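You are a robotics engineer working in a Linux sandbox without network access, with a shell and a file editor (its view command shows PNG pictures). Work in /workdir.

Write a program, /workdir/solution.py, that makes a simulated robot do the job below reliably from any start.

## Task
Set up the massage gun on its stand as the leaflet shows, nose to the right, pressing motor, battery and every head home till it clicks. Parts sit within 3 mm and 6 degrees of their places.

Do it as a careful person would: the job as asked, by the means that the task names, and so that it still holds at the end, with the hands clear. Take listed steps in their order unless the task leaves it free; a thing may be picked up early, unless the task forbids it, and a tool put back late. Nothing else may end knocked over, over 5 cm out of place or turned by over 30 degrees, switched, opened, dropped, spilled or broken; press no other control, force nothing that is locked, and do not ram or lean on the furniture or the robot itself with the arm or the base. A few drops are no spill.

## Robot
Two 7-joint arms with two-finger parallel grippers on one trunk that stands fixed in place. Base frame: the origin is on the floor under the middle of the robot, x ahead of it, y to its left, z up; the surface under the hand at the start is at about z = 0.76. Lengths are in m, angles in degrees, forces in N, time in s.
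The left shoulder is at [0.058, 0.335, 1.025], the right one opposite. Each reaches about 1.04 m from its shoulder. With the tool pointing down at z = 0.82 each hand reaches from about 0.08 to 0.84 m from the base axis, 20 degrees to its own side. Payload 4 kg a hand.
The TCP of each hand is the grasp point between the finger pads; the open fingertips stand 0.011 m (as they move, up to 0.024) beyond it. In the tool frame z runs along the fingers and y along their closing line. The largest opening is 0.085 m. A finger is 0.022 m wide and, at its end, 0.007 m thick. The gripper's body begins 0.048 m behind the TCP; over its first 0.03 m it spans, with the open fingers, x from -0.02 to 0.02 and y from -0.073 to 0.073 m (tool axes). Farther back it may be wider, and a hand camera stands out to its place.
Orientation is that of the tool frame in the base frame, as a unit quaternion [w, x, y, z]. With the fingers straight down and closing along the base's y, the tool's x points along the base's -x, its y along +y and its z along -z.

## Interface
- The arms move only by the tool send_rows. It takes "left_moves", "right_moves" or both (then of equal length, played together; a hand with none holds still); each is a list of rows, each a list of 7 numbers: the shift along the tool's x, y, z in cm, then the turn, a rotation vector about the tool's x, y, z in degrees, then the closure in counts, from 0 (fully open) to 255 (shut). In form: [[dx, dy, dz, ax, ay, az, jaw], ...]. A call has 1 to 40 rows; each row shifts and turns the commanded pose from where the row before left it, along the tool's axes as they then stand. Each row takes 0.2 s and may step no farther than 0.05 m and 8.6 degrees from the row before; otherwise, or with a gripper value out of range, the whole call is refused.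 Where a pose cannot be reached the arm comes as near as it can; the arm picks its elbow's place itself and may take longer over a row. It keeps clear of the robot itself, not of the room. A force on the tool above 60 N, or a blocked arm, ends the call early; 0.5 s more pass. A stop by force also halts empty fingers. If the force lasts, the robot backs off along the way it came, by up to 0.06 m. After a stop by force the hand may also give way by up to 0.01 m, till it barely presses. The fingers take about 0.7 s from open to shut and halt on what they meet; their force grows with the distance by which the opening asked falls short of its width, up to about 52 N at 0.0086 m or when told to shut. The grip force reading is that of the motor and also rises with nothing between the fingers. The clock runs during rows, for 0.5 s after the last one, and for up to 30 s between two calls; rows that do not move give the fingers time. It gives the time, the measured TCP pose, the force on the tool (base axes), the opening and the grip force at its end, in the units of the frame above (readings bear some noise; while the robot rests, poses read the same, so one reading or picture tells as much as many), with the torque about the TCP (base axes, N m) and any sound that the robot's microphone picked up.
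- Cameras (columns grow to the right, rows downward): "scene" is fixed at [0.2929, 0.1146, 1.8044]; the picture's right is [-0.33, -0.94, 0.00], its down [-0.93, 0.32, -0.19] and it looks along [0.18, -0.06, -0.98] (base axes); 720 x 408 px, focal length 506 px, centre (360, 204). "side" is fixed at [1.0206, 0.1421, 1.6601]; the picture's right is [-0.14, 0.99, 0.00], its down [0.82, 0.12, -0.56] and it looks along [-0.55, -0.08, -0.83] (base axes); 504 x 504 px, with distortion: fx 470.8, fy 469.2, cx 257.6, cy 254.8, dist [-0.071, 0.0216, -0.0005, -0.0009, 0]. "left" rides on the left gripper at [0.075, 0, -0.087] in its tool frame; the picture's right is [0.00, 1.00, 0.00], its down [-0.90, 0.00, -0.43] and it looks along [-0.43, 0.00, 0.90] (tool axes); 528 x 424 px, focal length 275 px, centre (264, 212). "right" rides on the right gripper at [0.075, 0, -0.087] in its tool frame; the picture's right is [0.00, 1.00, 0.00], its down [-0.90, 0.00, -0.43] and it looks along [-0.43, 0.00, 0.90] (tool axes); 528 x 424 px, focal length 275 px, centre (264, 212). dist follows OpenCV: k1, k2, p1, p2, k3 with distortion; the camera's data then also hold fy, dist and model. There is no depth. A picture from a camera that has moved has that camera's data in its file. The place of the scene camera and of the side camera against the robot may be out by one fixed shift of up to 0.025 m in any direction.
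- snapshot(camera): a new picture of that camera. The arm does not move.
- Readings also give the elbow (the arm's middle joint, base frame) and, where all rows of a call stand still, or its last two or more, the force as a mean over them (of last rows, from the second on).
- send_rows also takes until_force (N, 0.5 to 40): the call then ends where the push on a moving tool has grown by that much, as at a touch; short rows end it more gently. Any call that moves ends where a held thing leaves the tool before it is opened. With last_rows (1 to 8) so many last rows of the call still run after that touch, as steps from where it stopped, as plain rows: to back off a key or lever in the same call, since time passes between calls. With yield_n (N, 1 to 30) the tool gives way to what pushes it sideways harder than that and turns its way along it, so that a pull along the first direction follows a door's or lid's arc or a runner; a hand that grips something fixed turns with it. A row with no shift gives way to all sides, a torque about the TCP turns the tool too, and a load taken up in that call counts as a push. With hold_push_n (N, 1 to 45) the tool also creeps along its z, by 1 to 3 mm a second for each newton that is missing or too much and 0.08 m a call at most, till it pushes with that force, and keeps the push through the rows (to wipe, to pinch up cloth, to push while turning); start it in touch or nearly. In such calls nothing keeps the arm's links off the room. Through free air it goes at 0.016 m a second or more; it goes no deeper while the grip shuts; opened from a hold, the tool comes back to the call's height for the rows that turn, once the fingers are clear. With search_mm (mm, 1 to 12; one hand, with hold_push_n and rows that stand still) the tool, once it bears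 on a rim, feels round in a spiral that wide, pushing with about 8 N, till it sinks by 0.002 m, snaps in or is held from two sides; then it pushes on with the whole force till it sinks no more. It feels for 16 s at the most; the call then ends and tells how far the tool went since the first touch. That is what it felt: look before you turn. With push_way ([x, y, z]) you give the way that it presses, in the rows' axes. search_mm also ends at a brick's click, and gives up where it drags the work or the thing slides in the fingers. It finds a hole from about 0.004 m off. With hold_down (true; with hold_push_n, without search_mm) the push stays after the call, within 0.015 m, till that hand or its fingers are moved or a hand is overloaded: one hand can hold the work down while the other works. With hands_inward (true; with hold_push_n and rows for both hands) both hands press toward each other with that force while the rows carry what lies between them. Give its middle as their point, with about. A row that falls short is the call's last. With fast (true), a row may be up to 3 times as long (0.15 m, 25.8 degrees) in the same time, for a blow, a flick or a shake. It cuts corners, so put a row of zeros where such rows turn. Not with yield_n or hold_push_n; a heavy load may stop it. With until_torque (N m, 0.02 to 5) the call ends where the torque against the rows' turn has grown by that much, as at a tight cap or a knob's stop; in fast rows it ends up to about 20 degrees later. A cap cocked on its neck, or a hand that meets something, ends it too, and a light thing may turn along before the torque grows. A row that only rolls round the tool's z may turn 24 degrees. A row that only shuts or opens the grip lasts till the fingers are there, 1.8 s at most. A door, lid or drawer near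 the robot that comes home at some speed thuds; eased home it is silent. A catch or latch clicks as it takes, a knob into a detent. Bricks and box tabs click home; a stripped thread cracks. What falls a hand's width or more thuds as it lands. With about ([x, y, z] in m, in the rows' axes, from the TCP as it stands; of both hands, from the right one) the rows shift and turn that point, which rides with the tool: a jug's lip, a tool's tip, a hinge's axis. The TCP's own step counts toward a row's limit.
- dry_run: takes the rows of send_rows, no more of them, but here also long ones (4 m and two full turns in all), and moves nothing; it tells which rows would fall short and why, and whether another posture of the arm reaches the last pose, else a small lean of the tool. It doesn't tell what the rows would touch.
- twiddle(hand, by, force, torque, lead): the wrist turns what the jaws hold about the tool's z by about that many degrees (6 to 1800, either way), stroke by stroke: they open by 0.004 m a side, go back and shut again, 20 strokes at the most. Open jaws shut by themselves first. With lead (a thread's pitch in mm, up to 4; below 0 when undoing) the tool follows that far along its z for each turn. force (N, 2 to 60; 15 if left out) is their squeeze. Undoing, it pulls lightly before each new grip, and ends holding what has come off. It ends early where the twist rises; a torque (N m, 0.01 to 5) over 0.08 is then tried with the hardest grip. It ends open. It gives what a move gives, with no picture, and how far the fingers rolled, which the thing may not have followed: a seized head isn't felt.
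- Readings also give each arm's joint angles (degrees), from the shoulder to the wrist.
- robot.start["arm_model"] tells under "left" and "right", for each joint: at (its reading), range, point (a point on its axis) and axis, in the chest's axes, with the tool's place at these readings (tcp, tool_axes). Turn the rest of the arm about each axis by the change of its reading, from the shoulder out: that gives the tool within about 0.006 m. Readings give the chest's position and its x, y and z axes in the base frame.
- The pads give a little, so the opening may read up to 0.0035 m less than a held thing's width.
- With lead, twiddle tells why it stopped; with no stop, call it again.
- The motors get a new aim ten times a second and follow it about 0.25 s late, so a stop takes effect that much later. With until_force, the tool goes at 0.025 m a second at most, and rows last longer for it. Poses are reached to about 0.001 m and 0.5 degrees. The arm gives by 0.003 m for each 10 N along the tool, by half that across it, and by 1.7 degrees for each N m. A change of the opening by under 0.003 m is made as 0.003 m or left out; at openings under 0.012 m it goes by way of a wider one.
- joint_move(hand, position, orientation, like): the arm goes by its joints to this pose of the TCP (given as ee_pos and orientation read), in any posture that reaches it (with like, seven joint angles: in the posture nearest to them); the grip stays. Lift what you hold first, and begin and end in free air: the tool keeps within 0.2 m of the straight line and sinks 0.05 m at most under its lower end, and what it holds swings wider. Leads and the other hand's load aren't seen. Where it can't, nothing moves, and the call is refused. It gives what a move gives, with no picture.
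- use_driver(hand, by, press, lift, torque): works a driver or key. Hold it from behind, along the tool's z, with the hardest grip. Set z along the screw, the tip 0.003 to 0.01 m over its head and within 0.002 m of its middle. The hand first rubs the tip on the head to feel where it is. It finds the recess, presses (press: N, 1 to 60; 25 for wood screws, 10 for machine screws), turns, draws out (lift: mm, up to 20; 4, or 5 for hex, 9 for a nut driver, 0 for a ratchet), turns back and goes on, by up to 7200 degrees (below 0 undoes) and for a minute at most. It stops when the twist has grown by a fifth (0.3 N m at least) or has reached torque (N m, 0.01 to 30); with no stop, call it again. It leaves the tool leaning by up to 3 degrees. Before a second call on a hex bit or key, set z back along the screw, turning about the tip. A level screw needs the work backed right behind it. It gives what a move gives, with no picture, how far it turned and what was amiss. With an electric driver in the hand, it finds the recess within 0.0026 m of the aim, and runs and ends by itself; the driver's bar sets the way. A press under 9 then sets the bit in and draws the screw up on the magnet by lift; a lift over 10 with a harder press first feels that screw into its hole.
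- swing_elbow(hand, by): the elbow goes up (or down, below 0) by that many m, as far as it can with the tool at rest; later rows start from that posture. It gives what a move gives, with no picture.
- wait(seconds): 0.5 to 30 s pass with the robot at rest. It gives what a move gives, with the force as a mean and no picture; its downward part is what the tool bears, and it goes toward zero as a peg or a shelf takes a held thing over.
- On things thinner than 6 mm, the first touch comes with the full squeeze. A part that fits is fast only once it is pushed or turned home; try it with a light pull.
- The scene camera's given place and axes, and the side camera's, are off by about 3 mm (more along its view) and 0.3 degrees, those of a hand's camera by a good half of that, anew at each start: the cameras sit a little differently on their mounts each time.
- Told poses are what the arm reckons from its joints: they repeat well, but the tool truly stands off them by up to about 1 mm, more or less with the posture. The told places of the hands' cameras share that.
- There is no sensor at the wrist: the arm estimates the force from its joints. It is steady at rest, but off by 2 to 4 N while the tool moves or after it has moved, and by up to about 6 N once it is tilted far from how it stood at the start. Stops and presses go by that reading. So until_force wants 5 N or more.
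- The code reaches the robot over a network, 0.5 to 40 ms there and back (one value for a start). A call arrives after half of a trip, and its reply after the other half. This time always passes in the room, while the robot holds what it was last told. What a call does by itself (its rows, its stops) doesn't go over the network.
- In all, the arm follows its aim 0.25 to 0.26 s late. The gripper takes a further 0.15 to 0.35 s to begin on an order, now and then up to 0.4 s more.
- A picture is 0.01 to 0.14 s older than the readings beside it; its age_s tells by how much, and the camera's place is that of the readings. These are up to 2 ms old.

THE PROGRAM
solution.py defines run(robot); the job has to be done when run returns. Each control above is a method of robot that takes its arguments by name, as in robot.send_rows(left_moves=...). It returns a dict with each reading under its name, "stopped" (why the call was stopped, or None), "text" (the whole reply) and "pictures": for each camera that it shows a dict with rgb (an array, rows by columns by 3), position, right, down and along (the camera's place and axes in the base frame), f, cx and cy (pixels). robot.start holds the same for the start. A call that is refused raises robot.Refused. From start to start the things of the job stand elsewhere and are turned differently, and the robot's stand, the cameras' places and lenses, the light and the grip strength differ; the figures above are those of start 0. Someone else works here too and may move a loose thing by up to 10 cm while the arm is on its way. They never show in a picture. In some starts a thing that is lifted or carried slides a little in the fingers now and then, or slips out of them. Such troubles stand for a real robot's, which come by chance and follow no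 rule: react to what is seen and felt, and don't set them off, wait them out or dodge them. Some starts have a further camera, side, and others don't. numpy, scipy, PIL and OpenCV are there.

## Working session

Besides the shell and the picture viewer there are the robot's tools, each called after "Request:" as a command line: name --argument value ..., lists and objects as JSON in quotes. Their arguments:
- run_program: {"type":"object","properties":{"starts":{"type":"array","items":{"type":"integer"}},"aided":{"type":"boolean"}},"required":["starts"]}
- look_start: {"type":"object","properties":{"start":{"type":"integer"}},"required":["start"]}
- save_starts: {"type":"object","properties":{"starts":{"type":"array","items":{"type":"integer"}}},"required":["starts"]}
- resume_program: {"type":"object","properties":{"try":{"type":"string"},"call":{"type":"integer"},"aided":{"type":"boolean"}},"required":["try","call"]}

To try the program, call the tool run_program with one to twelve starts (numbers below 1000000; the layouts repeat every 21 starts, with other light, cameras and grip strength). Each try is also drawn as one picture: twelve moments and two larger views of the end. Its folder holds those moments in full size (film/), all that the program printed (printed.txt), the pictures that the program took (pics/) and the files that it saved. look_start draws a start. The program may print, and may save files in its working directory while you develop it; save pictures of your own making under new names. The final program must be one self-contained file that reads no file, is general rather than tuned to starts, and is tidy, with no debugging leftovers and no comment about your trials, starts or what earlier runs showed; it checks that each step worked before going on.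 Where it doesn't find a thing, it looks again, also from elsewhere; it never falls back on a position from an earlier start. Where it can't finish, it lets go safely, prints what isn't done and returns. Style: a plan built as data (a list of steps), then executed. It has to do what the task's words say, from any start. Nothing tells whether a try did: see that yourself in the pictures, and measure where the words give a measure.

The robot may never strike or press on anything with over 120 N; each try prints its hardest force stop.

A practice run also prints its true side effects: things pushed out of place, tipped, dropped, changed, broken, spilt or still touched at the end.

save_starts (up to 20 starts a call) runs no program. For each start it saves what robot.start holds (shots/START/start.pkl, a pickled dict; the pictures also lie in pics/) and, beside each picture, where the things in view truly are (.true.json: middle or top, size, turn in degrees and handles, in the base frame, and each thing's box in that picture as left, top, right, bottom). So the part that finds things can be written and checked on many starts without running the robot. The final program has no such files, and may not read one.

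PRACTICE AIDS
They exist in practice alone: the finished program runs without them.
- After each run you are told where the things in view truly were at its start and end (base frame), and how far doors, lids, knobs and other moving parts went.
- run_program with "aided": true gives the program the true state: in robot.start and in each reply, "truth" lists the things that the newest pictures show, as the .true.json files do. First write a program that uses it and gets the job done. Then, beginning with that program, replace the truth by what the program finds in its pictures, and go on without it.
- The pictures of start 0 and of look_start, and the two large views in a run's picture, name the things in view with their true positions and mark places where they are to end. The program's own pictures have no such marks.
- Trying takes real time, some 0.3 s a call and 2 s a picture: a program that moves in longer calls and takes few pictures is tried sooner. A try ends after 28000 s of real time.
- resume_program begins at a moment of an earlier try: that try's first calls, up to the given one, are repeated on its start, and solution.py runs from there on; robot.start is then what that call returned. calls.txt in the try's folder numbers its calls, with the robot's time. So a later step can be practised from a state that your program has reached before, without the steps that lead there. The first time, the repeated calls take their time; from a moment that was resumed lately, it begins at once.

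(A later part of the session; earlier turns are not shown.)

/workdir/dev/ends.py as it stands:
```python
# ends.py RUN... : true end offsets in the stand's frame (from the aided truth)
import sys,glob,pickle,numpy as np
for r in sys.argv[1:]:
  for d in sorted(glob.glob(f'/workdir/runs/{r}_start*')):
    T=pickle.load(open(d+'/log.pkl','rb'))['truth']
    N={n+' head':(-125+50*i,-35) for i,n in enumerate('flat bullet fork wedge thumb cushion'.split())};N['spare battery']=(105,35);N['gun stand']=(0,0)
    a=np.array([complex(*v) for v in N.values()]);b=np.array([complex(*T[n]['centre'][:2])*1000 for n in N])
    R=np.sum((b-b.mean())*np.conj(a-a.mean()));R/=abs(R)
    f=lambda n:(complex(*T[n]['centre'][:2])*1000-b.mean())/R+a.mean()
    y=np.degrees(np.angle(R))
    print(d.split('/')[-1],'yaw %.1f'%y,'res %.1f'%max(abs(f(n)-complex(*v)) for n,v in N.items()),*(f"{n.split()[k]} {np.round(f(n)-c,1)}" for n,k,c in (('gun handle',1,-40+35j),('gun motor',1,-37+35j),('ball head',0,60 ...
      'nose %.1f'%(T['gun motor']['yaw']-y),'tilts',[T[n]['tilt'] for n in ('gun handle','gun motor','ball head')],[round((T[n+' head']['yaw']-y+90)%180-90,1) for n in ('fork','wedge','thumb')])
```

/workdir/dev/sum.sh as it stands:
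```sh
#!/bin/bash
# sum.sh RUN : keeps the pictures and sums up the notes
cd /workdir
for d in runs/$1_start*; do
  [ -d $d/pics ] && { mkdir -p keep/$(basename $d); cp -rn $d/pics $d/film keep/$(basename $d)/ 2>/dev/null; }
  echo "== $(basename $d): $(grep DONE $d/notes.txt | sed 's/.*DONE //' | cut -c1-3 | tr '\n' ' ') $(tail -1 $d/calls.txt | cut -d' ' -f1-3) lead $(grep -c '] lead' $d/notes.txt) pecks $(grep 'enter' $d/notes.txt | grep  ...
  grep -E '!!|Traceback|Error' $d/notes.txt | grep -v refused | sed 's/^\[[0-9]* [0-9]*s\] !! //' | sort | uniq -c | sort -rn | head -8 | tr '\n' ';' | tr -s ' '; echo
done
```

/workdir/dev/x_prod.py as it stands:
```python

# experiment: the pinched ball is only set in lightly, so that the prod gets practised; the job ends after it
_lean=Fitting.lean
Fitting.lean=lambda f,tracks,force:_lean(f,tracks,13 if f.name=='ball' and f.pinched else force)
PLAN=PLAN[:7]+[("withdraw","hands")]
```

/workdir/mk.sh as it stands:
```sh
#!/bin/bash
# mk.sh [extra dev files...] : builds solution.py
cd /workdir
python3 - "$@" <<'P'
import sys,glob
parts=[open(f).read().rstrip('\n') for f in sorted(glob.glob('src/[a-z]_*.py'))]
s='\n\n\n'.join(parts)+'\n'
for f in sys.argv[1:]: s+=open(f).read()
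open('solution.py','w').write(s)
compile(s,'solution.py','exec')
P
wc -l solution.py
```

```bash
cd /workdir; ./mk.sh dev/wrap.py dev/trace.py dev/x_prod.py
```

```text
2634 solution.py
```

Request:
run_program --starts '[2016,2005,2009,2017,2018,2011,2002,2020]' --aided true

```text
start 2016: the program ran to its end; ended at 571 s after 377 calls; force stops 0; side effects: none; picture: runs/042_start2016/film.png
truly, at the start (base frame, m): gun stand middle [0.551, 0.041, 0.79], turned -91.0 degrees; gun handle middle [0.496, -0.168, 0.836], turned -91.0 degrees; gun motor middle [0.502, 0.301, 0.819], turned -91.0 degrees; spare battery middle [0.652, -0.241, 0.793], turned 103.0 degrees; flat head middle [0.61, -0.186, 0.789], turned -60.0 degrees; bullet head middle [0.573, -0.249, 0.817], turned -1.0 degrees; fork head middle [0.529, -0.255, 0.785], turned -1.0 degrees; wedge head middle [0.58, 0.331, 0.814], turned -1.0 degrees; thumb head middle [0.654, 0.25, 0.814], turned -1.0 degrees; cushion head middle [0.579, 0.251, 0.812], turned -1.0 degrees; ball head middle [0.655, 0.33, 0.818], turned -1.0 degrees; grey latch tongue middle [0.723, -0.123, 0.904], turned to 0.0 degrees (shut 0.0, open 20.0); A-marked box front latch middle [0.733, -0.123, 0.911], turned to 165.0 degrees (shut 0.0, open 165.0); drying board middle [0.576, 0.041, 0.779], turned -91.0 degrees
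truly, at the end (base frame, m): gun stand middle [0.552, 0.041, 0.79], turned -91.0 degrees; gun handle middle [0.589, 0.08, 0.842], turned -70.0 degrees; gun motor middle [0.589, 0.077, 0.925], turned -91.0 degrees; spare battery middle [0.586, -0.064, 0.816], turned 59.0 degrees; flat head middle [0.61, -0.186, 0.789], turned -60.0 degrees; bullet head middle [0.573, -0.249, 0.817], turned -1.0 degrees; fork head middle [0.529, -0.255, 0.785], turned -1.0 degrees; wedge head middle [0.58, 0.331, 0.814], turned -1.0 degrees; thumb head middle [0.654, 0.25, 0.814], turned -1.0 degrees; cushion head middle [0.579, 0.251, 0.812], turned -1.0 degrees; ball head middle [0.588, -0.02, 0.932], turned 179.0 degrees; red gym shorts middle [0.602, 0.516, 0.79], its own corners (two of the hem, then the upper outer ends) [[0.558, 0.404, 0.785], [0.531, 0.518, 0.761], [0.678, 0.552, 0.762], [0.578, 0.382, 0.767]], the middle of its top edge [0.725, 0.482, 0.776], 19% lying open
truly, parts that move: grey latch tongue turns from 0 (shut) to 20 (open) degrees: 0 at the start, 0 to 0 on the way, 0 at the end; A-marked box front latch turns from 0 (shut) to 165 (open) degrees: 165 at the start, 165 to 165 on the way, 165 at the end; kitchen scale tare button slides from 0 (shut) to 2 (open) mm: -0 at the start, -0 to -0 on the way, -0 at the end; grey latch tongue turns from 0 (shut) to 20 (open) degrees: 0 at the start, 0 to 0 on the way, 0 at the end; grey latch tongue turns from 0 (shut) to 20 (open) degrees: 0 at the start, 0 to 0 on the way, 0 at the end

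start 2005: the program ran to its end; ended at 1188 s after 727 calls; force stops 0; side effects: none; picture: runs/042_start2005/film.png
truly, at the start (base frame, m): gun stand middle [0.665, 0.087, 0.79], turned 106.0 degrees; gun handle middle [0.598, -0.117, 0.836], turned 10.0 degrees; gun motor middle [0.62, 0.336, 0.819], turned -90.0 degrees; spare battery middle [0.772, -0.206, 0.793], turned 85.0 degrees; flat head middle [0.732, -0.139, 0.789], turned -126.0 degrees; bullet head middle [0.654, -0.176, 0.786], turned 162.0 degrees; fork head middle [0.566, -0.213, 0.775], turned 158.0 degrees; wedge head middle [0.698, 0.366, 0.814], turned 0.0 degrees; thumb head middle [0.773, 0.286, 0.814], turned 0.0 degrees; cushion head middle [0.698, 0.286, 0.812], turned 0.0 degrees; ball head middle [0.773, 0.366, 0.818], turned 0.0 degrees; drying board middle [0.697, 0.076, 0.779], turned -90.0 degrees; grey latch tongue middle [0.823, -0.073, 0.904], turned to 0.0 degrees (shut 0.0, open 20.0); A-marked box front latch middle [0.833, -0.073, 0.911], turned to 165.0 degrees (shut 0.0, open 165.0); red gym shorts middle [0.702, 0.566, 0.79], its own corners (two of the hem, then the upper outer ends) [[0.658, 0.454, 0.785], [0.631, 0.568, 0.761], [0.778, 0.602, 0.762], [0.678, 0.432, 0.767]], the middle of its top edge [0.825, 0.532, 0.776], 19% lying open
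truly, at the end (base frame, m): gun stand middle [0.676, 0.083, 0.79], turned -95.0 degrees; gun handle middle [0.716, 0.119, 0.842], turned 30.0 degrees; gun motor middle [0.715, 0.116, 0.925], turned -95.0 degrees; spare battery middle [0.703, -0.024, 0.816], turned -147.0 degrees; flat head middle [0.732, -0.139, 0.789], turned -126.0 degrees; bullet head middle [0.654, -0.176, 0.786], turned 162.0 degrees; fork head middle [0.565, -0.213, 0.775], turned 157.0 degrees; wedge head middle [0.698, 0.366, 0.814], turned 0.0 degrees; thumb head middle [0.773, 0.286, 0.814], turned 0.0 degrees; cushion head middle [0.698, 0.286, 0.812], turned 0.0 degrees; ball head middle [0.706, 0.02, 0.931], turned -6.0 degrees; red gym shorts middle [0.702, 0.566, 0.79], its own corners (two of the hem, then the upper outer ends) [[0.658, 0.454, 0.785], [0.631, 0.568, 0.761], [0.778, 0.602, 0.762], [0.678, 0.432, 0.767]], the middle of its top edge [0.825, 0.532, 0.776], 19% lying open
truly, parts that move: grey latch tongue turns from 0 (shut) to 20 (open) degrees: 0 at the start, 0 to 0 on the way, 0 at the end; A-marked box front latch turns from 0 (shut) to 165 (open) degrees: 165 at the start, 165 to 165 on the way, 165 at the end; kitchen scale tare button slides from 0 (shut) to 2 (open) mm: -0 at the start, -0 to -0 on the way, -0 at the end; collar grip turns from 0 (shut) to 40 (open) degrees: -0 at the start, -0 to -0 on the way, -0 at the end; collar grip turns from 0 (shut) to 40 (open) degrees: -0 at the start, -0 to -0 on the way, -0 at the end; collar grip turns from 0 (shut) to 40 (open) degrees: -0 at the start, -0 to -0 on the way, -0 at the end

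start 2009: the program ran to its end; ended at 594 s after 394 calls; force stops 0; side effects: none; picture: runs/042_start2009/film.png
truly, at the start (base frame, m): gun stand middle [0.659, -0.024, 0.79], turned -91.0 degrees; gun handle middle [0.591, -0.215, 0.836], turned -165.0 degrees; gun motor middle [0.609, 0.236, 0.819], turned -91.0 degrees; spare battery middle [0.776, -0.293, 0.793], turned -142.0 degrees; flat head middle [0.682, -0.234, 0.808], turned -1.0 degrees; bullet head middle [0.727, -0.324, 0.786], turned -124.0 degrees; fork head middle [0.643, -0.308, 0.785], turned -171.0 degrees; wedge head middle [0.688, 0.266, 0.814], turned -1.0 degrees; thumb head middle [0.762, 0.185, 0.814], turned -1.0 degrees; cushion head middle [0.687, 0.186, 0.812], turned -1.0 degrees; ball head middle [0.763, 0.265, 0.818], turned -1.0 degrees; red gym shorts middle [0.702, 0.466, 0.79], its own corners (two of the hem, then the upper outer ends) [[0.658, 0.353, 0.785], [0.631, 0.468, 0.761], [0.778, 0.502, 0.762], [0.678, 0.332, 0.767]], the middle of its top edge [0.825, 0.431, 0.776], 19% lying open
truly, at the end (base frame, m): gun stand middle [0.66, -0.024, 0.79], turned -91.0 degrees; gun handle middle [0.696, 0.015, 0.842], turned 180.0 degrees; gun motor middle [0.696, 0.012, 0.925], turned -90.0 degrees; spare battery middle [0.694, -0.129, 0.816], turned -96.0 degrees; flat head middle [0.682, -0.234, 0.808], turned -1.0 degrees; bullet head middle [0.723, -0.321, 0.786], turned 152.0 degrees; fork head middle [0.643, -0.308, 0.785], turned -171.0 degrees; wedge head middle [0.688, 0.266, 0.814], turned -1.0 degrees; thumb head middle [0.762, 0.185, 0.814], turned -1.0 degrees; cushion head middle [0.687, 0.186, 0.812], turned -1.0 degrees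; ball head middle [0.697, -0.085, 0.932], turned -180.0 degrees; red gym shorts middle [0.702, 0.466, 0.79], its own corners (two of the hem, then the upper outer ends) [[0.658, 0.353, 0.785], [0.631, 0.468, 0.761], [0.778, 0.502, 0.762], [0.678, 0.332, 0.767]], the middle of its top edge [0.825, 0.431, 0.776], 19% lying open
truly, parts that move: kitchen scale tare button slides from 0 (shut) to 2 (open) mm: -0 at the start, -0 to -0 on the way, -0 at the end; grey latch tongue turns from 0 (shut) to 20 (open) degrees: 0 at the start, 0 to 0 on the way, 0 at the end; A-marked box front latch turns from 0 (shut) to 165 (open) degrees: 165 at the start, 165 to 165 on the way, 165 at the end; collar grip turns from 0 (shut) to 40 (open) degrees: -0 at the start, -0 to -0 on the way, -0 at the end

start 2017: the program ran to its end; ended at 597 s after 408 calls; force stops 0; side effects: none; picture: runs/042_start2017/film.png
truly, at the start (base frame, m): gun stand middle [0.608, -0.027, 0.79], turned -89.0 degrees; gun handle middle [0.709, -0.334, 0.836], turned 80.0 degrees; gun motor middle [0.549, 0.23, 0.819], turned -89.0 degrees; spare battery middle [0.776, -0.328, 0.786], turned -32.0 degrees; flat head middle [0.6, -0.225, 0.788], turned -117.0 degrees; bullet head middle [0.64, -0.317, 0.817], turned 1.0 degrees; fork head middle [0.519, -0.254, 0.782], turned -80.0 degrees; wedge head middle [0.626, 0.263, 0.814], turned 1.0 degrees; thumb head middle [0.703, 0.185, 0.814], turned 1.0 degrees; cushion head middle [0.628, 0.183, 0.812], turned 1.0 degrees; ball head middle [0.701, 0.265, 0.818], turned 1.0 degrees; grey latch tongue middle [0.773, -0.174, 0.904], turned to 0.0 degrees (shut 0.0, open 20.0); A-marked box front latch middle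 [0.783, -0.174, 0.911], turned to 165.0 degrees (shut 0.0, open 165.0); drying board middle [0.633, -0.027, 0.779], turned -89.0 degrees
truly, at the end (base frame, m): gun stand middle [0.608, -0.027, 0.79], turned -89.0 degrees; gun handle middle [0.644, 0.014, 0.842], turned 134.0 degrees; gun motor middle [0.644, 0.011, 0.925], turned -88.0 degrees; spare battery middle [0.647, -0.132, 0.816], turned -105.0 degrees; flat head middle [0.6, -0.225, 0.788], turned -117.0 degrees; bullet head middle [0.64, -0.317, 0.817], turned 1.0 degrees; fork head middle [0.506, -0.252, 0.773], turned -78.0 degrees; wedge head middle [0.626, 0.263, 0.814], turned 1.0 degrees; thumb head middle [0.703, 0.185, 0.814], turned 1.0 degrees; cushion head middle [0.628, 0.183, 0.812], turned 1.0 degrees; ball head middle [0.647, -0.086, 0.932], turned -179.0 degrees; red gym shorts middle [0.652, 0.466, 0.79], its own corners (two of the hem, then the upper outer ends) [[0.608, 0.353, 0.785], [0.581, 0.468, 0.761], [0.728, 0.502, 0.762], [0.628, 0.332, 0.767]], the middle of its top edge [0.775, 0.431, 0.776], 19% lying open
truly, parts that move: grey latch tongue turns from 0 (shut) to 20 (open) degrees: 0 at the start, 0 to 0 on the way, 0 at the end; A-marked box front latch turns from 0 (shut) to 165 (open) degrees: 165 at the start, 165 to 165 on the way, 165 at the end; kitchen scale tare button slides from 0 (shut) to 2 (open) mm: -0 at the start, -0 to -0 on the way, -0 at the end; collar grip turns from 0 (shut) to 40 (open) degrees: -0 at the start, -0 to -0 on the way, -0 at the end

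start 2018: the program ran to its end; ended at 762 s after 492 calls; force stops 0; side effects: none; picture: runs/042_start2018/film.png
truly, at the start (base frame, m): gun stand middle [0.556, -0.028, 0.79], turned -98.0 degrees; gun handle middle [0.519, -0.224, 0.836], turned -89.0 degrees; gun motor middle [0.513, 0.245, 0.819], turned -89.0 degrees; spare battery middle [0.686, -0.334, 0.793], turned -119.0 degrees; flat head middle [0.597, -0.223, 0.808], turned 1.0 degrees; bullet head middle [0.598, -0.303, 0.817], turned 1.0 degrees; fork head middle [0.474, -0.335, 0.777], turned -179.0 degrees; wedge head middle [0.59, 0.277, 0.814], turned 1.0 degrees; thumb head middle [0.666, 0.198, 0.814], turned 1.0 degrees; cushion head middle [0.591, 0.197, 0.812], turned 1.0 degrees; ball head middle [0.665, 0.278, 0.818], turned 1.0 degrees; grey latch tongue middle [0.723, -0.174, 0.904], turned to 0.0 degrees (shut 0.0, open 20.0); A-marked box front latch middle [0.733, -0.174, 0.911], turned to 165.0 degrees (shut 0.0, open 165.0); drying board middle [0.594, -0.013, 0.779], turned -89.0 degrees
truly, at the end (base frame, m): gun stand middle [0.569, -0.015, 0.79], turned -93.0 degrees; gun handle middle [0.607, 0.022, 0.842], turned -76.0 degrees; gun motor middle [0.607, 0.019, 0.925], turned -93.0 degrees; spare battery middle [0.599, -0.122, 0.816], turned 172.0 degrees; flat head middle [0.597, -0.223, 0.808], turned 1.0 degrees; bullet head middle [0.598, -0.303, 0.817], turned 1.0 degrees; fork head middle [0.474, -0.335, 0.776], turned -179.0 degrees; wedge head middle [0.59, 0.277, 0.814], turned 1.0 degrees; thumb head middle [0.666, 0.198, 0.814], turned 1.0 degrees; cushion head middle [0.591, 0.197, 0.812], turned 1.0 degrees; ball head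 middle [0.601, -0.078, 0.932], turned 176.0 degrees; red gym shorts middle [0.602, 0.466, 0.79], its own corners (two of the hem, then the upper outer ends) [[0.558, 0.353, 0.785], [0.531, 0.468, 0.761], [0.678, 0.502, 0.762], [0.578, 0.332, 0.767]], the middle of its top edge [0.725, 0.431, 0.776], 19% lying open
truly, parts that move: grey latch tongue turns from 0 (shut) to 20 (open) degrees: 0 at the start, 0 to 0 on the way, 0 at the end; A-marked box front latch turns from 0 (shut) to 165 (open) degrees: 165 at the start, 165 to 165 on the way, 165 at the end; collar grip turns from 0 (shut) to 40 (open) degrees: -0 at the start, -0 to -0 on the way, -0 at the end

start 2011: the program ran to its end; ended at 650 s after 428 calls; force stops 0; side effects: none; picture: runs/042_start2011/film.png
truly, at the start (base frame, m): gun stand middle [0.617, -0.02, 0.79], turned -90.0 degrees; gun handle middle [0.56, -0.24, 0.836], turned 95.0 degrees; gun motor middle [0.564, 0.239, 0.819], turned -90.0 degrees; spare battery middle [0.841, -0.365, 0.779], turned 156.0 degrees; flat head middle [0.642, -0.23, 0.808], turned 0.0 degrees; bullet head middle [0.642, -0.31, 0.817], turned 0.0 degrees; fork head middle [0.519, -0.334, 0.777], turned -174.0 degrees; wedge head middle [0.642, 0.27, 0.814], turned 0.0 degrees; thumb head middle [0.717, 0.19, 0.814], turned 0.0 degrees; cushion head middle [0.642, 0.19, 0.812], turned 0.0 degrees; ball head middle [0.717, 0.27, 0.818], turned 0.0 degrees; grey latch tongue middle [0.773, -0.174, 0.904], turned to 0.0 degrees (shut 0.0, open 20.0); A-marked box front latch middle [0.783, -0.174, 0.911], turned to 165.0 degrees (shut 0.0, open 165.0); drying board middle [0.642, -0.02, 0.779], turned -90.0 degrees
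truly, at the end (base frame, m): gun stand middle [0.618, -0.02, 0.79], turned -90.0 degrees; gun handle middle [0.654, 0.019, 0.842], turned 150.0 degrees; gun motor middle [0.654, 0.016, 0.925], turned -90.0 degrees; spare battery middle [0.653, -0.125, 0.816], turned 84.0 degrees; flat head middle [0.642, -0.23, 0.808], turned 0.0 degrees; bullet head middle [0.642, -0.31, 0.817], turned 0.0 degrees; fork head middle [0.518, -0.334, 0.777], turned -174.0 degrees; wedge head middle [0.643, 0.27, 0.814], turned 0.0 degrees; thumb head middle [0.717, 0.19, 0.814], turned 0.0 degrees; cushion head middle [0.642, 0.19, 0.812], turned 0.0 degrees; ball head middle [0.653, -0.081, 0.932], turned 180.0 degrees; red gym shorts middle [0.652, 0.466, 0.79], its own corners (two of the hem, then the upper outer ends) [[0.608, 0.353, 0.785], [0.581, 0.468, 0.761], [0.728, 0.502, 0.762], [0.628, 0.332, 0.767]], the middle of its top edge [0.775, 0.431, 0.776], 19% lying open
truly, parts that move: grey latch tongue turns from 0 (shut) to 20 (open) degrees: 0 at the start, 0 to 0 on the way, 0 at the end; A-marked box front latch turns from 0 (shut) to 165 (open) degrees: 165 at the start, 165 to 165 on the way, 165 at the end; kitchen scale tare button slides from 0 (shut) to 2 (open) mm: -0 at the start, -0 to -0 on the way, -0 at the end; collar grip turns from 0 (shut) to 40 (open) degrees: -0 at the start, -0 to -0 on the way, -0 at the end; collar grip turns from 0 (shut) to 40 (open) degrees: -0 at the start, -0 to -0 on the way, -0 at the end; collar grip turns from 0 (shut) to 40 (open) degrees: -0 at the start, -0 to -0 on the way, -0 at the end; collar grip turns from 0 (shut) to 40 (open) degrees: -0 at the start, -0 to -0 on the way, -0 at the end; collar grip turns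 from 0 (shut) to 40 (open) degrees: -0 at the start, -0 to -0 on the way, -0 at the end

start 2002: the program ran to its end; ended at 538 s after 356 calls; force stops 0; side effects: none; picture: runs/042_start2002/film.png
truly, at the start (base frame, m): gun stand middle [0.57, -0.065, 0.79], turned -90.0 degrees; gun handle middle [0.517, -0.275, 0.836], turned -90.0 degrees; gun motor middle [0.517, 0.194, 0.819], turned -90.0 degrees; spare battery middle [0.755, -0.388, 0.779], turned -23.0 degrees; flat head middle [0.595, -0.275, 0.808], turned 0.0 degrees; bullet head middle [0.595, -0.355, 0.817], turned 0.0 degrees; fork head middle [0.473, -0.398, 0.777], turned -167.0 degrees; wedge head middle [0.595, 0.225, 0.814], turned 0.0 degrees; thumb head middle [0.67, 0.145, 0.814], turned 0.0 degrees; cushion head middle [0.595, 0.145, 0.812], turned 0.0 degrees; ball head middle [0.67, 0.225, 0.818], turned 0.0 degrees; grey latch tongue middle [0.723, -0.224, 0.904], turned to 0.0 degrees (shut 0.0, open 20.0); A-marked box front latch middle [0.733, -0.224, 0.911], turned to 165.0 degrees (shut 0.0, open 165.0); red gym shorts middle [0.602, 0.416, 0.79], its own corners (two of the hem, then the upper outer ends) [[0.558, 0.303, 0.785], [0.531, 0.418, 0.761], [0.678, 0.452, 0.762], [0.578, 0.282, 0.767]], the middle of its top edge [0.725, 0.381, 0.776], 19% lying open; drying board middle [0.595, -0.065, 0.779], turned -90.0 degrees
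truly, at the end (base frame, m): gun stand middle [0.57, -0.065, 0.79], turned -90.0 degrees; gun handle middle [0.606, -0.025, 0.842], turned -59.0 degrees; gun motor middle [0.606, -0.028, 0.925], turned -89.0 degrees; spare battery middle [0.606, -0.17, 0.816], turned 27.0 degrees; flat head middle [0.595, -0.275, 0.808], turned 0.0 degrees; bullet head middle [0.595, -0.355, 0.817], turned 0.0 degrees; fork head middle [0.473, -0.398, 0.777], turned -166.0 degrees; wedge head middle [0.595, 0.225, 0.814], turned 0.0 degrees; thumb head middle [0.67, 0.145, 0.814], turned 0.0 degrees; cushion head middle [0.595, 0.145, 0.812], turned 0.0 degrees; ball head middle [0.608, -0.125, 0.932], turned 180.0 degrees; red gym shorts middle [0.602, 0.416, 0.79], its own corners (two of the hem, then the upper outer ends) [[0.558, 0.303, 0.785], [0.531, 0.418, 0.761], [0.678, 0.452, 0.762], [0.578, 0.282, 0.767]], the middle of its top edge [0.725, 0.381, 0.776], 19% lying open
truly, parts that move: grey latch tongue turns from 0 (shut) to 20 (open) degrees: 0 at the start, 0 to 0 on the way, 0 at the end; A-marked box front latch turns from 0 (shut) to 165 (open) degrees: 165 at the start, 165 to 165 on the way, 165 at the end; kitchen scale tare button slides from 0 (shut) to 2 (open) mm: -0 at the start, -0 to -0 on the way, -0 at the end; collar grip turns from 0 (shut) to 40 (open) degrees: -0 at the start, -0 to -0 on the way, -0 at the end

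start 2020: the program ran to its end; ended at 654 s after 433 calls; force stops 0; side effects: none; picture: runs/042_start2020/film.png
truly, at the start (base frame, m): gun stand middle [0.61, -0.052, 0.79], turned -88.0 degrees; gun handle middle [0.544, -0.278, 0.836], turned -92.0 degrees; gun motor middle [0.546, 0.205, 0.819], turned -88.0 degrees; spare battery middle [0.874, -0.32, 0.779], turned -170.0 degrees; flat head middle [0.644, -0.261, 0.808], turned 2.0 degrees; bullet head middle [0.7, -0.272, 0.786], turned 48.0 degrees; fork head middle [0.567, -0.344, 0.815], turned 2.0 degrees; wedge head middle [0.622, 0.239, 0.814], turned 2.0 degrees; thumb head middle [0.701, 0.162, 0.814], turned 2.0 degrees; cushion head middle [0.626, 0.159, 0.812], turned 2.0 degrees; ball head middle [0.697, 0.242, 0.818], turned 2.0 degrees; grey latch tongue middle [0.77, -0.204, 0.904], turned to 0.0 degrees (shut 0.0, open 20.0); A-marked box front latch middle [0.779, -0.203, 0.911], turned to 165.0 degrees (shut 0.0, open 165.0); drying board middle [0.635, -0.051, 0.779], turned -88.0 degrees
truly, at the end (base frame, m): gun stand middle [0.61, -0.052, 0.79], turned -88.0 degrees; gun handle middle [0.645, -0.01, 0.842], turned -83.0 degrees; gun motor middle [0.645, -0.013, 0.925], turned -87.0 degrees; spare battery middle [0.651, -0.155, 0.816], turned -113.0 degrees; flat head middle [0.644, -0.261, 0.808], turned 2.0 degrees; bullet head middle [0.699, -0.271, 0.786], turned 124.0 degrees; fork head middle [0.567, -0.344, 0.815], turned 2.0 degrees; wedge head middle [0.623, 0.239, 0.814], turned 2.0 degrees; thumb head middle [0.701, 0.162, 0.814], turned 2.0 degrees; cushion head middle [0.626, 0.159, 0.812], turned 2.0 degrees; ball head middle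 [0.65, -0.11, 0.932], turned 177.0 degrees; red gym shorts middle [0.652, 0.466, 0.79], its own corners (two of the hem, then the upper outer ends) [[0.608, 0.354, 0.785], [0.581, 0.468, 0.761], [0.728, 0.502, 0.762], [0.628, 0.332, 0.767]], the middle of its top edge [0.775, 0.432, 0.776], 19% lying open
truly, parts that move: grey latch tongue turns from 0 (shut) to 20 (open) degrees: 0 at the start, 0 to 0 on the way, 0 at the end; A-marked box front latch turns from 0 (shut) to 165 (open) degrees: 165 at the start, 165 to 165 on the way, 165 at the end; kitchen scale tare button slides from 0 (shut) to 2 (open) mm: -0 at the start, -0 to -0 on the way, -0 at the end; collar grip turns from 0 (shut) to 40 (open) degrees: -0 at the start, -0 to -0 on the way, -0 at the end; collar grip turns from 0 (shut) to 40 (open) degrees: -0 at the start, -0 to -0 on the way, -0 at the end; collar grip turns from 0 (shut) to 40 (open) degrees: -0 at the start, -0 to -0 on the way, -0 at the end; collar grip turns from 0 (shut) to 40 (open) degrees: -0 at the start, -0 to -0 on the way, -0 at the end
```

```bash
cd /workdir; bash dev/sum.sh 042; for d in runs/042_*; do echo "== $d"; grep -E 'ball' $d/notes.txt | grep -E 'press|prod|lodged|enter|!!' | cut -c1-900; done; python3 dev/ends.py 042 2>/dev/null | head -0
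```

```text
== 042_start2002: bat han mot bal  356 538.1 s lead 0 pecks 0
 4 it took too many moves; 1 the ball doesn't go home;
== 042_start2005: bat han mot bal  726 1188.3 s lead 1 pecks 0
 4 it took too many moves; 1 the left arm was stopped on its way; 1 the ball doesn't go home;
== 042_start2009: bat han mot bal  394 593.5 s lead 0 pecks 0
 4 it took too many moves; 1 the ball doesn't go home;
== 042_start2011: bat han mot bal  428 649.9 s lead 0 pecks 0
 4 it took too many moves; 1 the ball doesn't go home;
== 042_start2016: bat han mot bal  377 571.5 s lead 0 pecks 0
 4 it took too many moves; 1 the ball doesn't go home;
== 042_start2017: bat han mot bal  408 596.7 s lead 0 pecks 0
 4 it took too many moves; 1 the ball doesn't go home;
== 042_start2018: bat han mot bal  492 762.3 s lead 0 pecks 1
 4 it took too many moves; 1 the ball doesn't go home;
== 042_start2020: bat han mot bal  432 653.6 s lead 1 pecks 0
 4 it took too many moves; 1 the ball doesn't go home;
== runs/042_start2002
[286 442s] enter ball F3:5.5/[0.2 0.9]/0.3 B[0.4 1.3 -0.2] True
[291 446s] press ball F5:5.2/[0.7 0.5]/0.4 B[0.7 0.5 0.0] | F9:5.1/[1.0 0.5]/0.5 B[0.8 0.2 0.0] | F13:4.8/[1.2 0.5]/0.7 B[1.2 0.1 0.1] | F16:4.2/[1.5 0.4]/0.9 B[1.4 -0.3 0.1] | F4:4.3/[1.2 0.3]/0.7 B[1.1 0.2 0.1] False
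[294 452s] !! the ball doesn't go home
[311 473s] measure_lodged ball off[1.1 -0.6 4.2] err[0.1 0.3 0.5] t90/91 motor err[0.4 0.6 0.6] t1/0
[324 494s] enter ball  True
[331 502s] press ball F3:2.9/[-0.1 -0.2]/0.1 B[0.3 -1.8 0.3] | F5:2.6/[0.3 -0.1]/0.1 B[0.7 -1.7 0.3] | F8:2.6/[0.9 -0.3]/0.2 B[1.0 -1.5 0.2] | F10:2.3/[0.7 -0.9]/0.4 B[0.9 -1.3 0.2] | F14:2.2/[1.2 -1.4]/0.5 B[1.2 -1.1 0.2] | F16:-1.4/[0.9 -0.3]/0.3 B[1.1 -2.0 0.2] click | F2:-2.0/[0.7 -0.1]/0.4 B[0.9 -1.8 0.2] True
== runs/042_start2005
[611 1029s] enter ball F2:12.0/[-0.1 0.7]/0.2 B[0.5 1.8 0.0] True
[617 1034s] press ball F6:11.7/[0.8 0.3]/0.2 B[1.5 1.2 -0.2] | F9:11.7/[0.6 0.5]/0.2 B[1.4 1.3 -0.2] | F9:6.2/[-0.0 -0.3]/0.2 B[1.3 -0.6 -0.2] | F13:5.8/[0.3 -0.4]/0.2 B[1.2 -0.2 -0.2] | F16:5.4/[0.7 -0.4]/0.2 B[1.0 -0.3 -0.2] | F6:5.5/[0.8 -0.2]/0.2 B[1.4 0.5 -0.1] False
[620 1040s] !! the ball doesn't go home
[638 1063s] measure_lodged ball off[0.7 -0.2 5.3] err[-1.5 -0.3 0.6] t90/91 motor err[-1.3 -0.2 0.2] t1/0
[655 1089s] enter ball  True
[667 1099s] press ball F4:5.0/[-0.0 0.0]/0.2 B[-0.4 -1.3 -0.2] | F5:3.7/[1.0 0.2]/0.3 B[0.0 -1.6 -0.2] | F8:3.5/[1.1 0.0]/0.4 B[-0.1 -1.5 -0.2] | F9:3.6/[0.9 -0.6]/0.5 B[0.1 -1.1 -0.2] | F14:3.3/[1.1 -0.6]/0.6 B[0.6 -1.3 0.2] | F18:3.2/[1.4 -0.9]/0.7 B[0.7 -1.2 0.2] | F20:2.7/[1.5 -1.0]/0.7 B[0.6 -0.8 0.1] | F24:2.9/[1.3 -1.0]/0.9 B[1.0 -0.5 0.0] | F27:2.1/[1.4 -0.6]/1.1 B[1.3 -1.0 0.1] | F31:2.1/[1.4 -0.7]/0.8 B[0.9 -0.9 0.4] | HEAVE F6:-1.6/[0.9 -0.5]/0.4 B[1.0 -1.8 0.1] click | F3:-0.9/[-0.2 -0.7]/0.5 B[0.8 -1.4 0.1] True
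== runs/042_start2009
[319 492s] enter ball F4:11.6/[0.5 0.9]/0.5 B[0.8 2.0 0.3] True
[325 497s] press ball F7:11.4/[0.9 0.8]/0.3 B[1.1 0.9 0.2] | F10:11.3/[1.2 0.7]/0.2 B[1.4 0.5 0.2] | F9:5.7/[1.1 0.2]/0.3 B[1.3 -0.8 0.3] | F12:5.6/[1.2 0.4]/0.4 B[1.6 -0.7 0.3] | F14:5.0/[1.2 0.4]/0.4 B[1.2 -1.2 0.3] | F5:5.3/[1.2 0.7]/0.5 B[1.6 -0.3 0.3] False
[328 502s] !! the ball doesn't go home
[345 526s] measure_lodged ball off[0.4 -0.8 6.0] err[-0.0 -0.7 -0.5] t89/90 motor err[0.7 -0.7 -0.5] t1/0
[357 548s] enter ball  True
[369 558s] press ball F5:4.8/[-0.1 0.2]/0.2 B[0.5 -1.8 0.4] | F6:4.5/[0.0 0.3]/0.2 B[0.8 -1.8 0.4] | F9:4.1/[0.7 0.0]/0.2 B[1.0 -1.3 0.3] | F11:4.0/[0.8 -0.5]/0.3 B[1.0 -1.5 0.4] | F13:3.6/[0.9 -0.9]/0.4 B[1.5 -1.0 0.3] | F16:2.8/[1.0 -1.2]/0.5 B[1.5 -1.1 0.3] | F19:2.5/[1.0 -0.7]/0.8 B[1.4 -1.0 0.2] | F21:2.2/[0.6 -0.4]/0.9 B[1.5 -1.2 0.3] | F25:2.0/[1.6 0.1]/0.7 B[1.3 -1.2 0.3] | F28:1.6/[1.2 -0.5]/0.4 B[1.4 -0.8 0.2] | HEAVE F7:-2.1/[0.1 -0.6]/0.3 B[0.3 -1.4 0.3] click | F6:-2.2/[-0.4 -0.3]/1.0 B[0.2 -1.4 0.3] True
== runs/042_start2011
[329 513s] enter ball F2:11.9/[0.0 0.6]/0.4 B[0.2 0.7 0.2] True
[335 518s] press ball F4:12.0/[0.7 0.4]/0.3 B[0.7 0.5 0.2] | F7:11.9/[1.0 0.7]/0.1 B[1.1 0.4 0.2] | F8:6.3/[0.9 0.0]/0.3 B[0.9 -1.1 0.4] | F12:5.9/[0.8 0.0]/0.2 B[1.4 -1.1 0.4] | F15:5.4/[0.9 -0.1]/0.4 B[1.5 -1.5 0.4] | F1:5.3/[1.3 -0.2]/0.1 B[1.4 -1.0 0.4] False
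[338 524s] !! the ball doesn't go home
[353 542s] measure_lodged ball off[-0.2 -0.2 5.7] err[0.5 -0.8 0.3] t90/90 motor err[0.3 -0.1 -0.2] t0/0
[365 564s] enter ball  True
[374 571s] press ball F3:5.2/[0.3 -0.4]/0.2 B[-0.2 -0.9 0.3] | F6:3.1/[0.3 -0.5]/0.2 B[0.0 -1.4 0.4] | F8:2.7/[0.3 0.0]/0.2 B[0.3 -1.3 0.4] | F12:3.0/[1.1 -0.2]/0.3 B[0.6 -1.0 0.3] | F14:2.8/[1.2 -0.2]/0.4 B[1.1 -0.9 0.3] | F18:1.9/[0.6 -0.2]/0.6 B[1.3 -1.1 0.2] | F21:1.5/[0.0 -0.8]/0.8 B[1.5 -1.1 0.2] | F22:-2.5/[0.1 -0.5]/0.5 B[0.9 -1.8 0.4] click | F3:-2.1/[-0.1 0.0]/0.3 B[0.2 -1.1 0.2] True
== runs/042_start2016
[276 438s] enter ball F2:12.4/[0.6 1.4]/0.4 B[0.0 0.8 0.0] True
[282 443s] press ball F5:12.3/[1.0 1.3]/0.6 B[0.7 0.5 0.0] | F9:12.2/[1.5 1.4]/0.5 B[0.9 0.4 0.0] | F12:11.3/[1.4 1.1]/0.8 B[1.1 0.4 0.1] | F12:5.8/[1.3 0.3]/0.8 B[0.9 -1.1 0.2] | F16:5.7/[1.8 0.4]/0.8 B[1.2 -1.0 0.2] | F1:6.0/[2.1 0.4]/0.3 B[1.0 0.1 0.3] False
[285 449s] !! the ball doesn't go home
[301 469s] measure_lodged ball off[-0.1 -0.3 5.8] err[0.2 0.2 -0.1] t90/90 motor err[-0.2 1.0 0.1] t0/0
[316 491s] enter ball  True
[326 500s] press ball F4:4.5/[-0.4 0.7]/0.3 B[0.4 -1.6 0.2] | F6:4.1/[0.4 0.2]/0.2 B[0.3 -1.5 0.1] | F9:3.8/[0.8 -0.3]/0.2 B[0.7 -1.5 0.2] | F13:3.6/[0.8 -0.4]/0.4 B[1.0 -1.2 0.1] | F17:3.5/[0.8 -0.7]/0.5 B[1.2 -1.3 0.1] | F20:3.3/[0.9 -0.5]/0.6 B[1.3 -1.2 0.1] | F23:2.8/[0.4 0.5]/0.9 B[1.1 -0.8 0.1] | F27:2.2/[0.9 0.5]/1.0 B[1.2 -0.9 0.1] | HEAVE F4:-1.8/[1.3 1.5]/0.4 B[1.4 -1.4 0.0] click | F3:-1.5/[0.5 1.0]/1.2 B[1.1 -1.5 0.0] True
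== runs/042_start2017
[336 501s] enter ball F3:12.1/[0.7 1.2]/0.3 B[0.8 1.3 0.0] True
[342 506s] press ball F4:12.1/[1.0 0.8]/0.2 B[1.1 0.5 0.1] | F7:12.0/[1.5 0.8]/0.4 B[1.3 0.3 0.1] | F9:11.1/[1.6 0.5]/0.5 B[1.4 0.0 0.1] | F11:6.1/[0.5 0.2]/0.4 B[1.1 -0.9 0.1] | F14:6.1/[1.1 0.4]/0.4 B[1.4 -1.0 0.1] | F5:5.8/[0.9 0.6]/0.5 B[1.4 -0.2 0.1] False
[345 512s] !! the ball doesn't go home
[360 530s] measure_lodged ball off[-0.2 -0.7 5.8] err[0.8 -0.0 -0.6] t90/89 motor err[-0.1 -0.3 -0.2] t0/0
[372 550s] enter ball  True
[383 560s] press ball F5:3.9/[-0.2 -0.1]/0.3 B[0.2 -1.9 0.3] | F7:3.7/[0.6 0.2]/0.2 B[0.5 -1.8 0.3] | F10:3.5/[0.6 0.2]/0.2 B[0.6 -1.7 0.2] | F11:3.6/[1.4 0.4]/0.2 B[1.6 -1.2 0.1] | F14:3.0/[-0.1 0.3]/0.3 B[1.4 -1.1 0.0] | F16:3.0/[0.8 0.3]/0.3 B[1.6 -1.0 0.0] | F19:2.5/[0.8 -0.2]/0.5 B[1.7 -1.2 0.1] | F21:2.3/[0.6 -0.1]/0.7 B[1.1 -0.9 0.0] | F25:2.1/[1.0 -0.0]/0.6 B[1.7 -0.9 0.0] | F26:-2.0/[0.7 0.2]/0.5 B[1.5 -1.4 0.1] click | F5:-1.6/[0.5 1.1]/0.5 B[0.8 -0.9 0.1] True
== runs/042_start2018
[388 622s] enter ball F3:12.8/[-0.2 -0.0]/0.1 B[0.3 0.6 0.3] True
[394 627s] press ball F7:12.8/[0.4 0.1]/0.1 B[0.7 0.3 0.3] | F9:12.8/[0.9 -0.0]/0.4 B[1.1 0.2 0.1] | F13:11.6/[1.2 0.1]/0.4 B[1.1 0.1 0.1] | F13:6.2/[0.7 -0.6]/0.6 B[0.8 -1.7 0.3] | F15:6.1/[0.9 -0.5]/0.6 B[0.8 -1.5 0.3] | F3:6.0/[0.8 -0.2]/0.6 B[0.5 -0.9 0.3] False
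[397 633s] !! the ball doesn't go home
[414 654s] measure_lodged ball off[0.4 -0.1 5.3] err[-1.6 -0.2 -1.0] t90/89 motor err[-1.0 -0.0 -1.0] t2/0
[427 676s] enter ball  True
[438 686s] press ball F4:4.7/[-0.1 -0.2]/0.1 B[-0.2 -1.4 0.2] | F5:3.2/[0.4 -0.5]/0.3 B[-0.2 -1.6 0.2] | F8:2.7/[1.1 -1.4]/0.5 B[0.1 -1.6 0.2] | F11:2.6/[1.0 -1.4]/0.6 B[0.2 -1.6 0.2] | F14:2.4/[1.7 -0.8]/0.8 B[0.9 -1.4 0.0] | F18:1.9/[0.4 -1.3]/1.2 B[1.0 -1.2 -0.1] | F22:1.7/[1.8 -1.2]/0.6 B[0.8 -1.2 -0.1] | F25:1.2/[0.7 -1.6]/0.9 B[1.1 -1.3 0.0] | F28:0.9/[1.2 -1.2]/1.0 B[1.1 -1.3 0.0] | HEAVE F3:-3.1/[2.2 0.1]/1.0 B[0.4 -1.7 0.0] click | F3:-3.1/[1.8 -0.3]/0.8 B[0.4 -1.7 0.0] True
== runs/042_start2020
[324 500s] enter ball F2:10.8/[0.4 1.9]/0.4 B[0.3 0.2 0.0] True
[330 506s] press ball F6:10.9/[0.8 1.7]/0.3 B[0.8 0.1 0.2] | F8:10.6/[1.2 1.6]/0.3 B[1.1 -0.1 0.2] | F9:5.2/[1.1 0.8]/0.2 B[1.7 -1.9 0.4] | F11:5.0/[0.9 1.1]/0.3 B[1.4 -1.7 0.3] | F14:4.4/[1.3 1.3]/0.4 B[1.2 -1.0 0.3] | F2:4.4/[1.8 1.0]/0.2 B[1.1 -0.9 0.2] False
[333 511s] !! the ball doesn't go home
[349 533s] measure_lodged ball off[-0.7 -0.9 5.5] err[-0.1 0.2 -0.7] t90/89 motor err[-0.4 0.5 -0.1] t1/0
[370 566s] enter ball  True
[380 575s] press ball F4:4.1/[0.1 0.1]/0.2 B[0.2 -1.9 0.2] | F6:3.7/[0.4 0.3]/0.1 B[0.5 -1.8 0.2] | F9:3.6/[0.4 0.4]/0.2 B[1.1 -1.6 0.3] | F13:3.6/[0.6 0.2]/0.4 B[1.1 -1.1 0.3] | F15:3.1/[0.8 -0.1]/0.4 B[1.0 -0.8 0.3] | F18:2.7/[0.2 -0.2]/0.5 B[1.3 -1.1 0.4] | F22:2.1/[0.5 -0.1]/0.6 B[1.5 -1.3 0.4] | F26:2.6/[1.3 -0.6]/0.9 B[1.3 -1.1 0.4] | F27:-1.8/[1.0 -0.7]/0.7 B[0.9 -2.5 0.3] click | F5:-1.6/[1.2 0.4]/0.8 B[0.6 -2.0 0.2] True
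```

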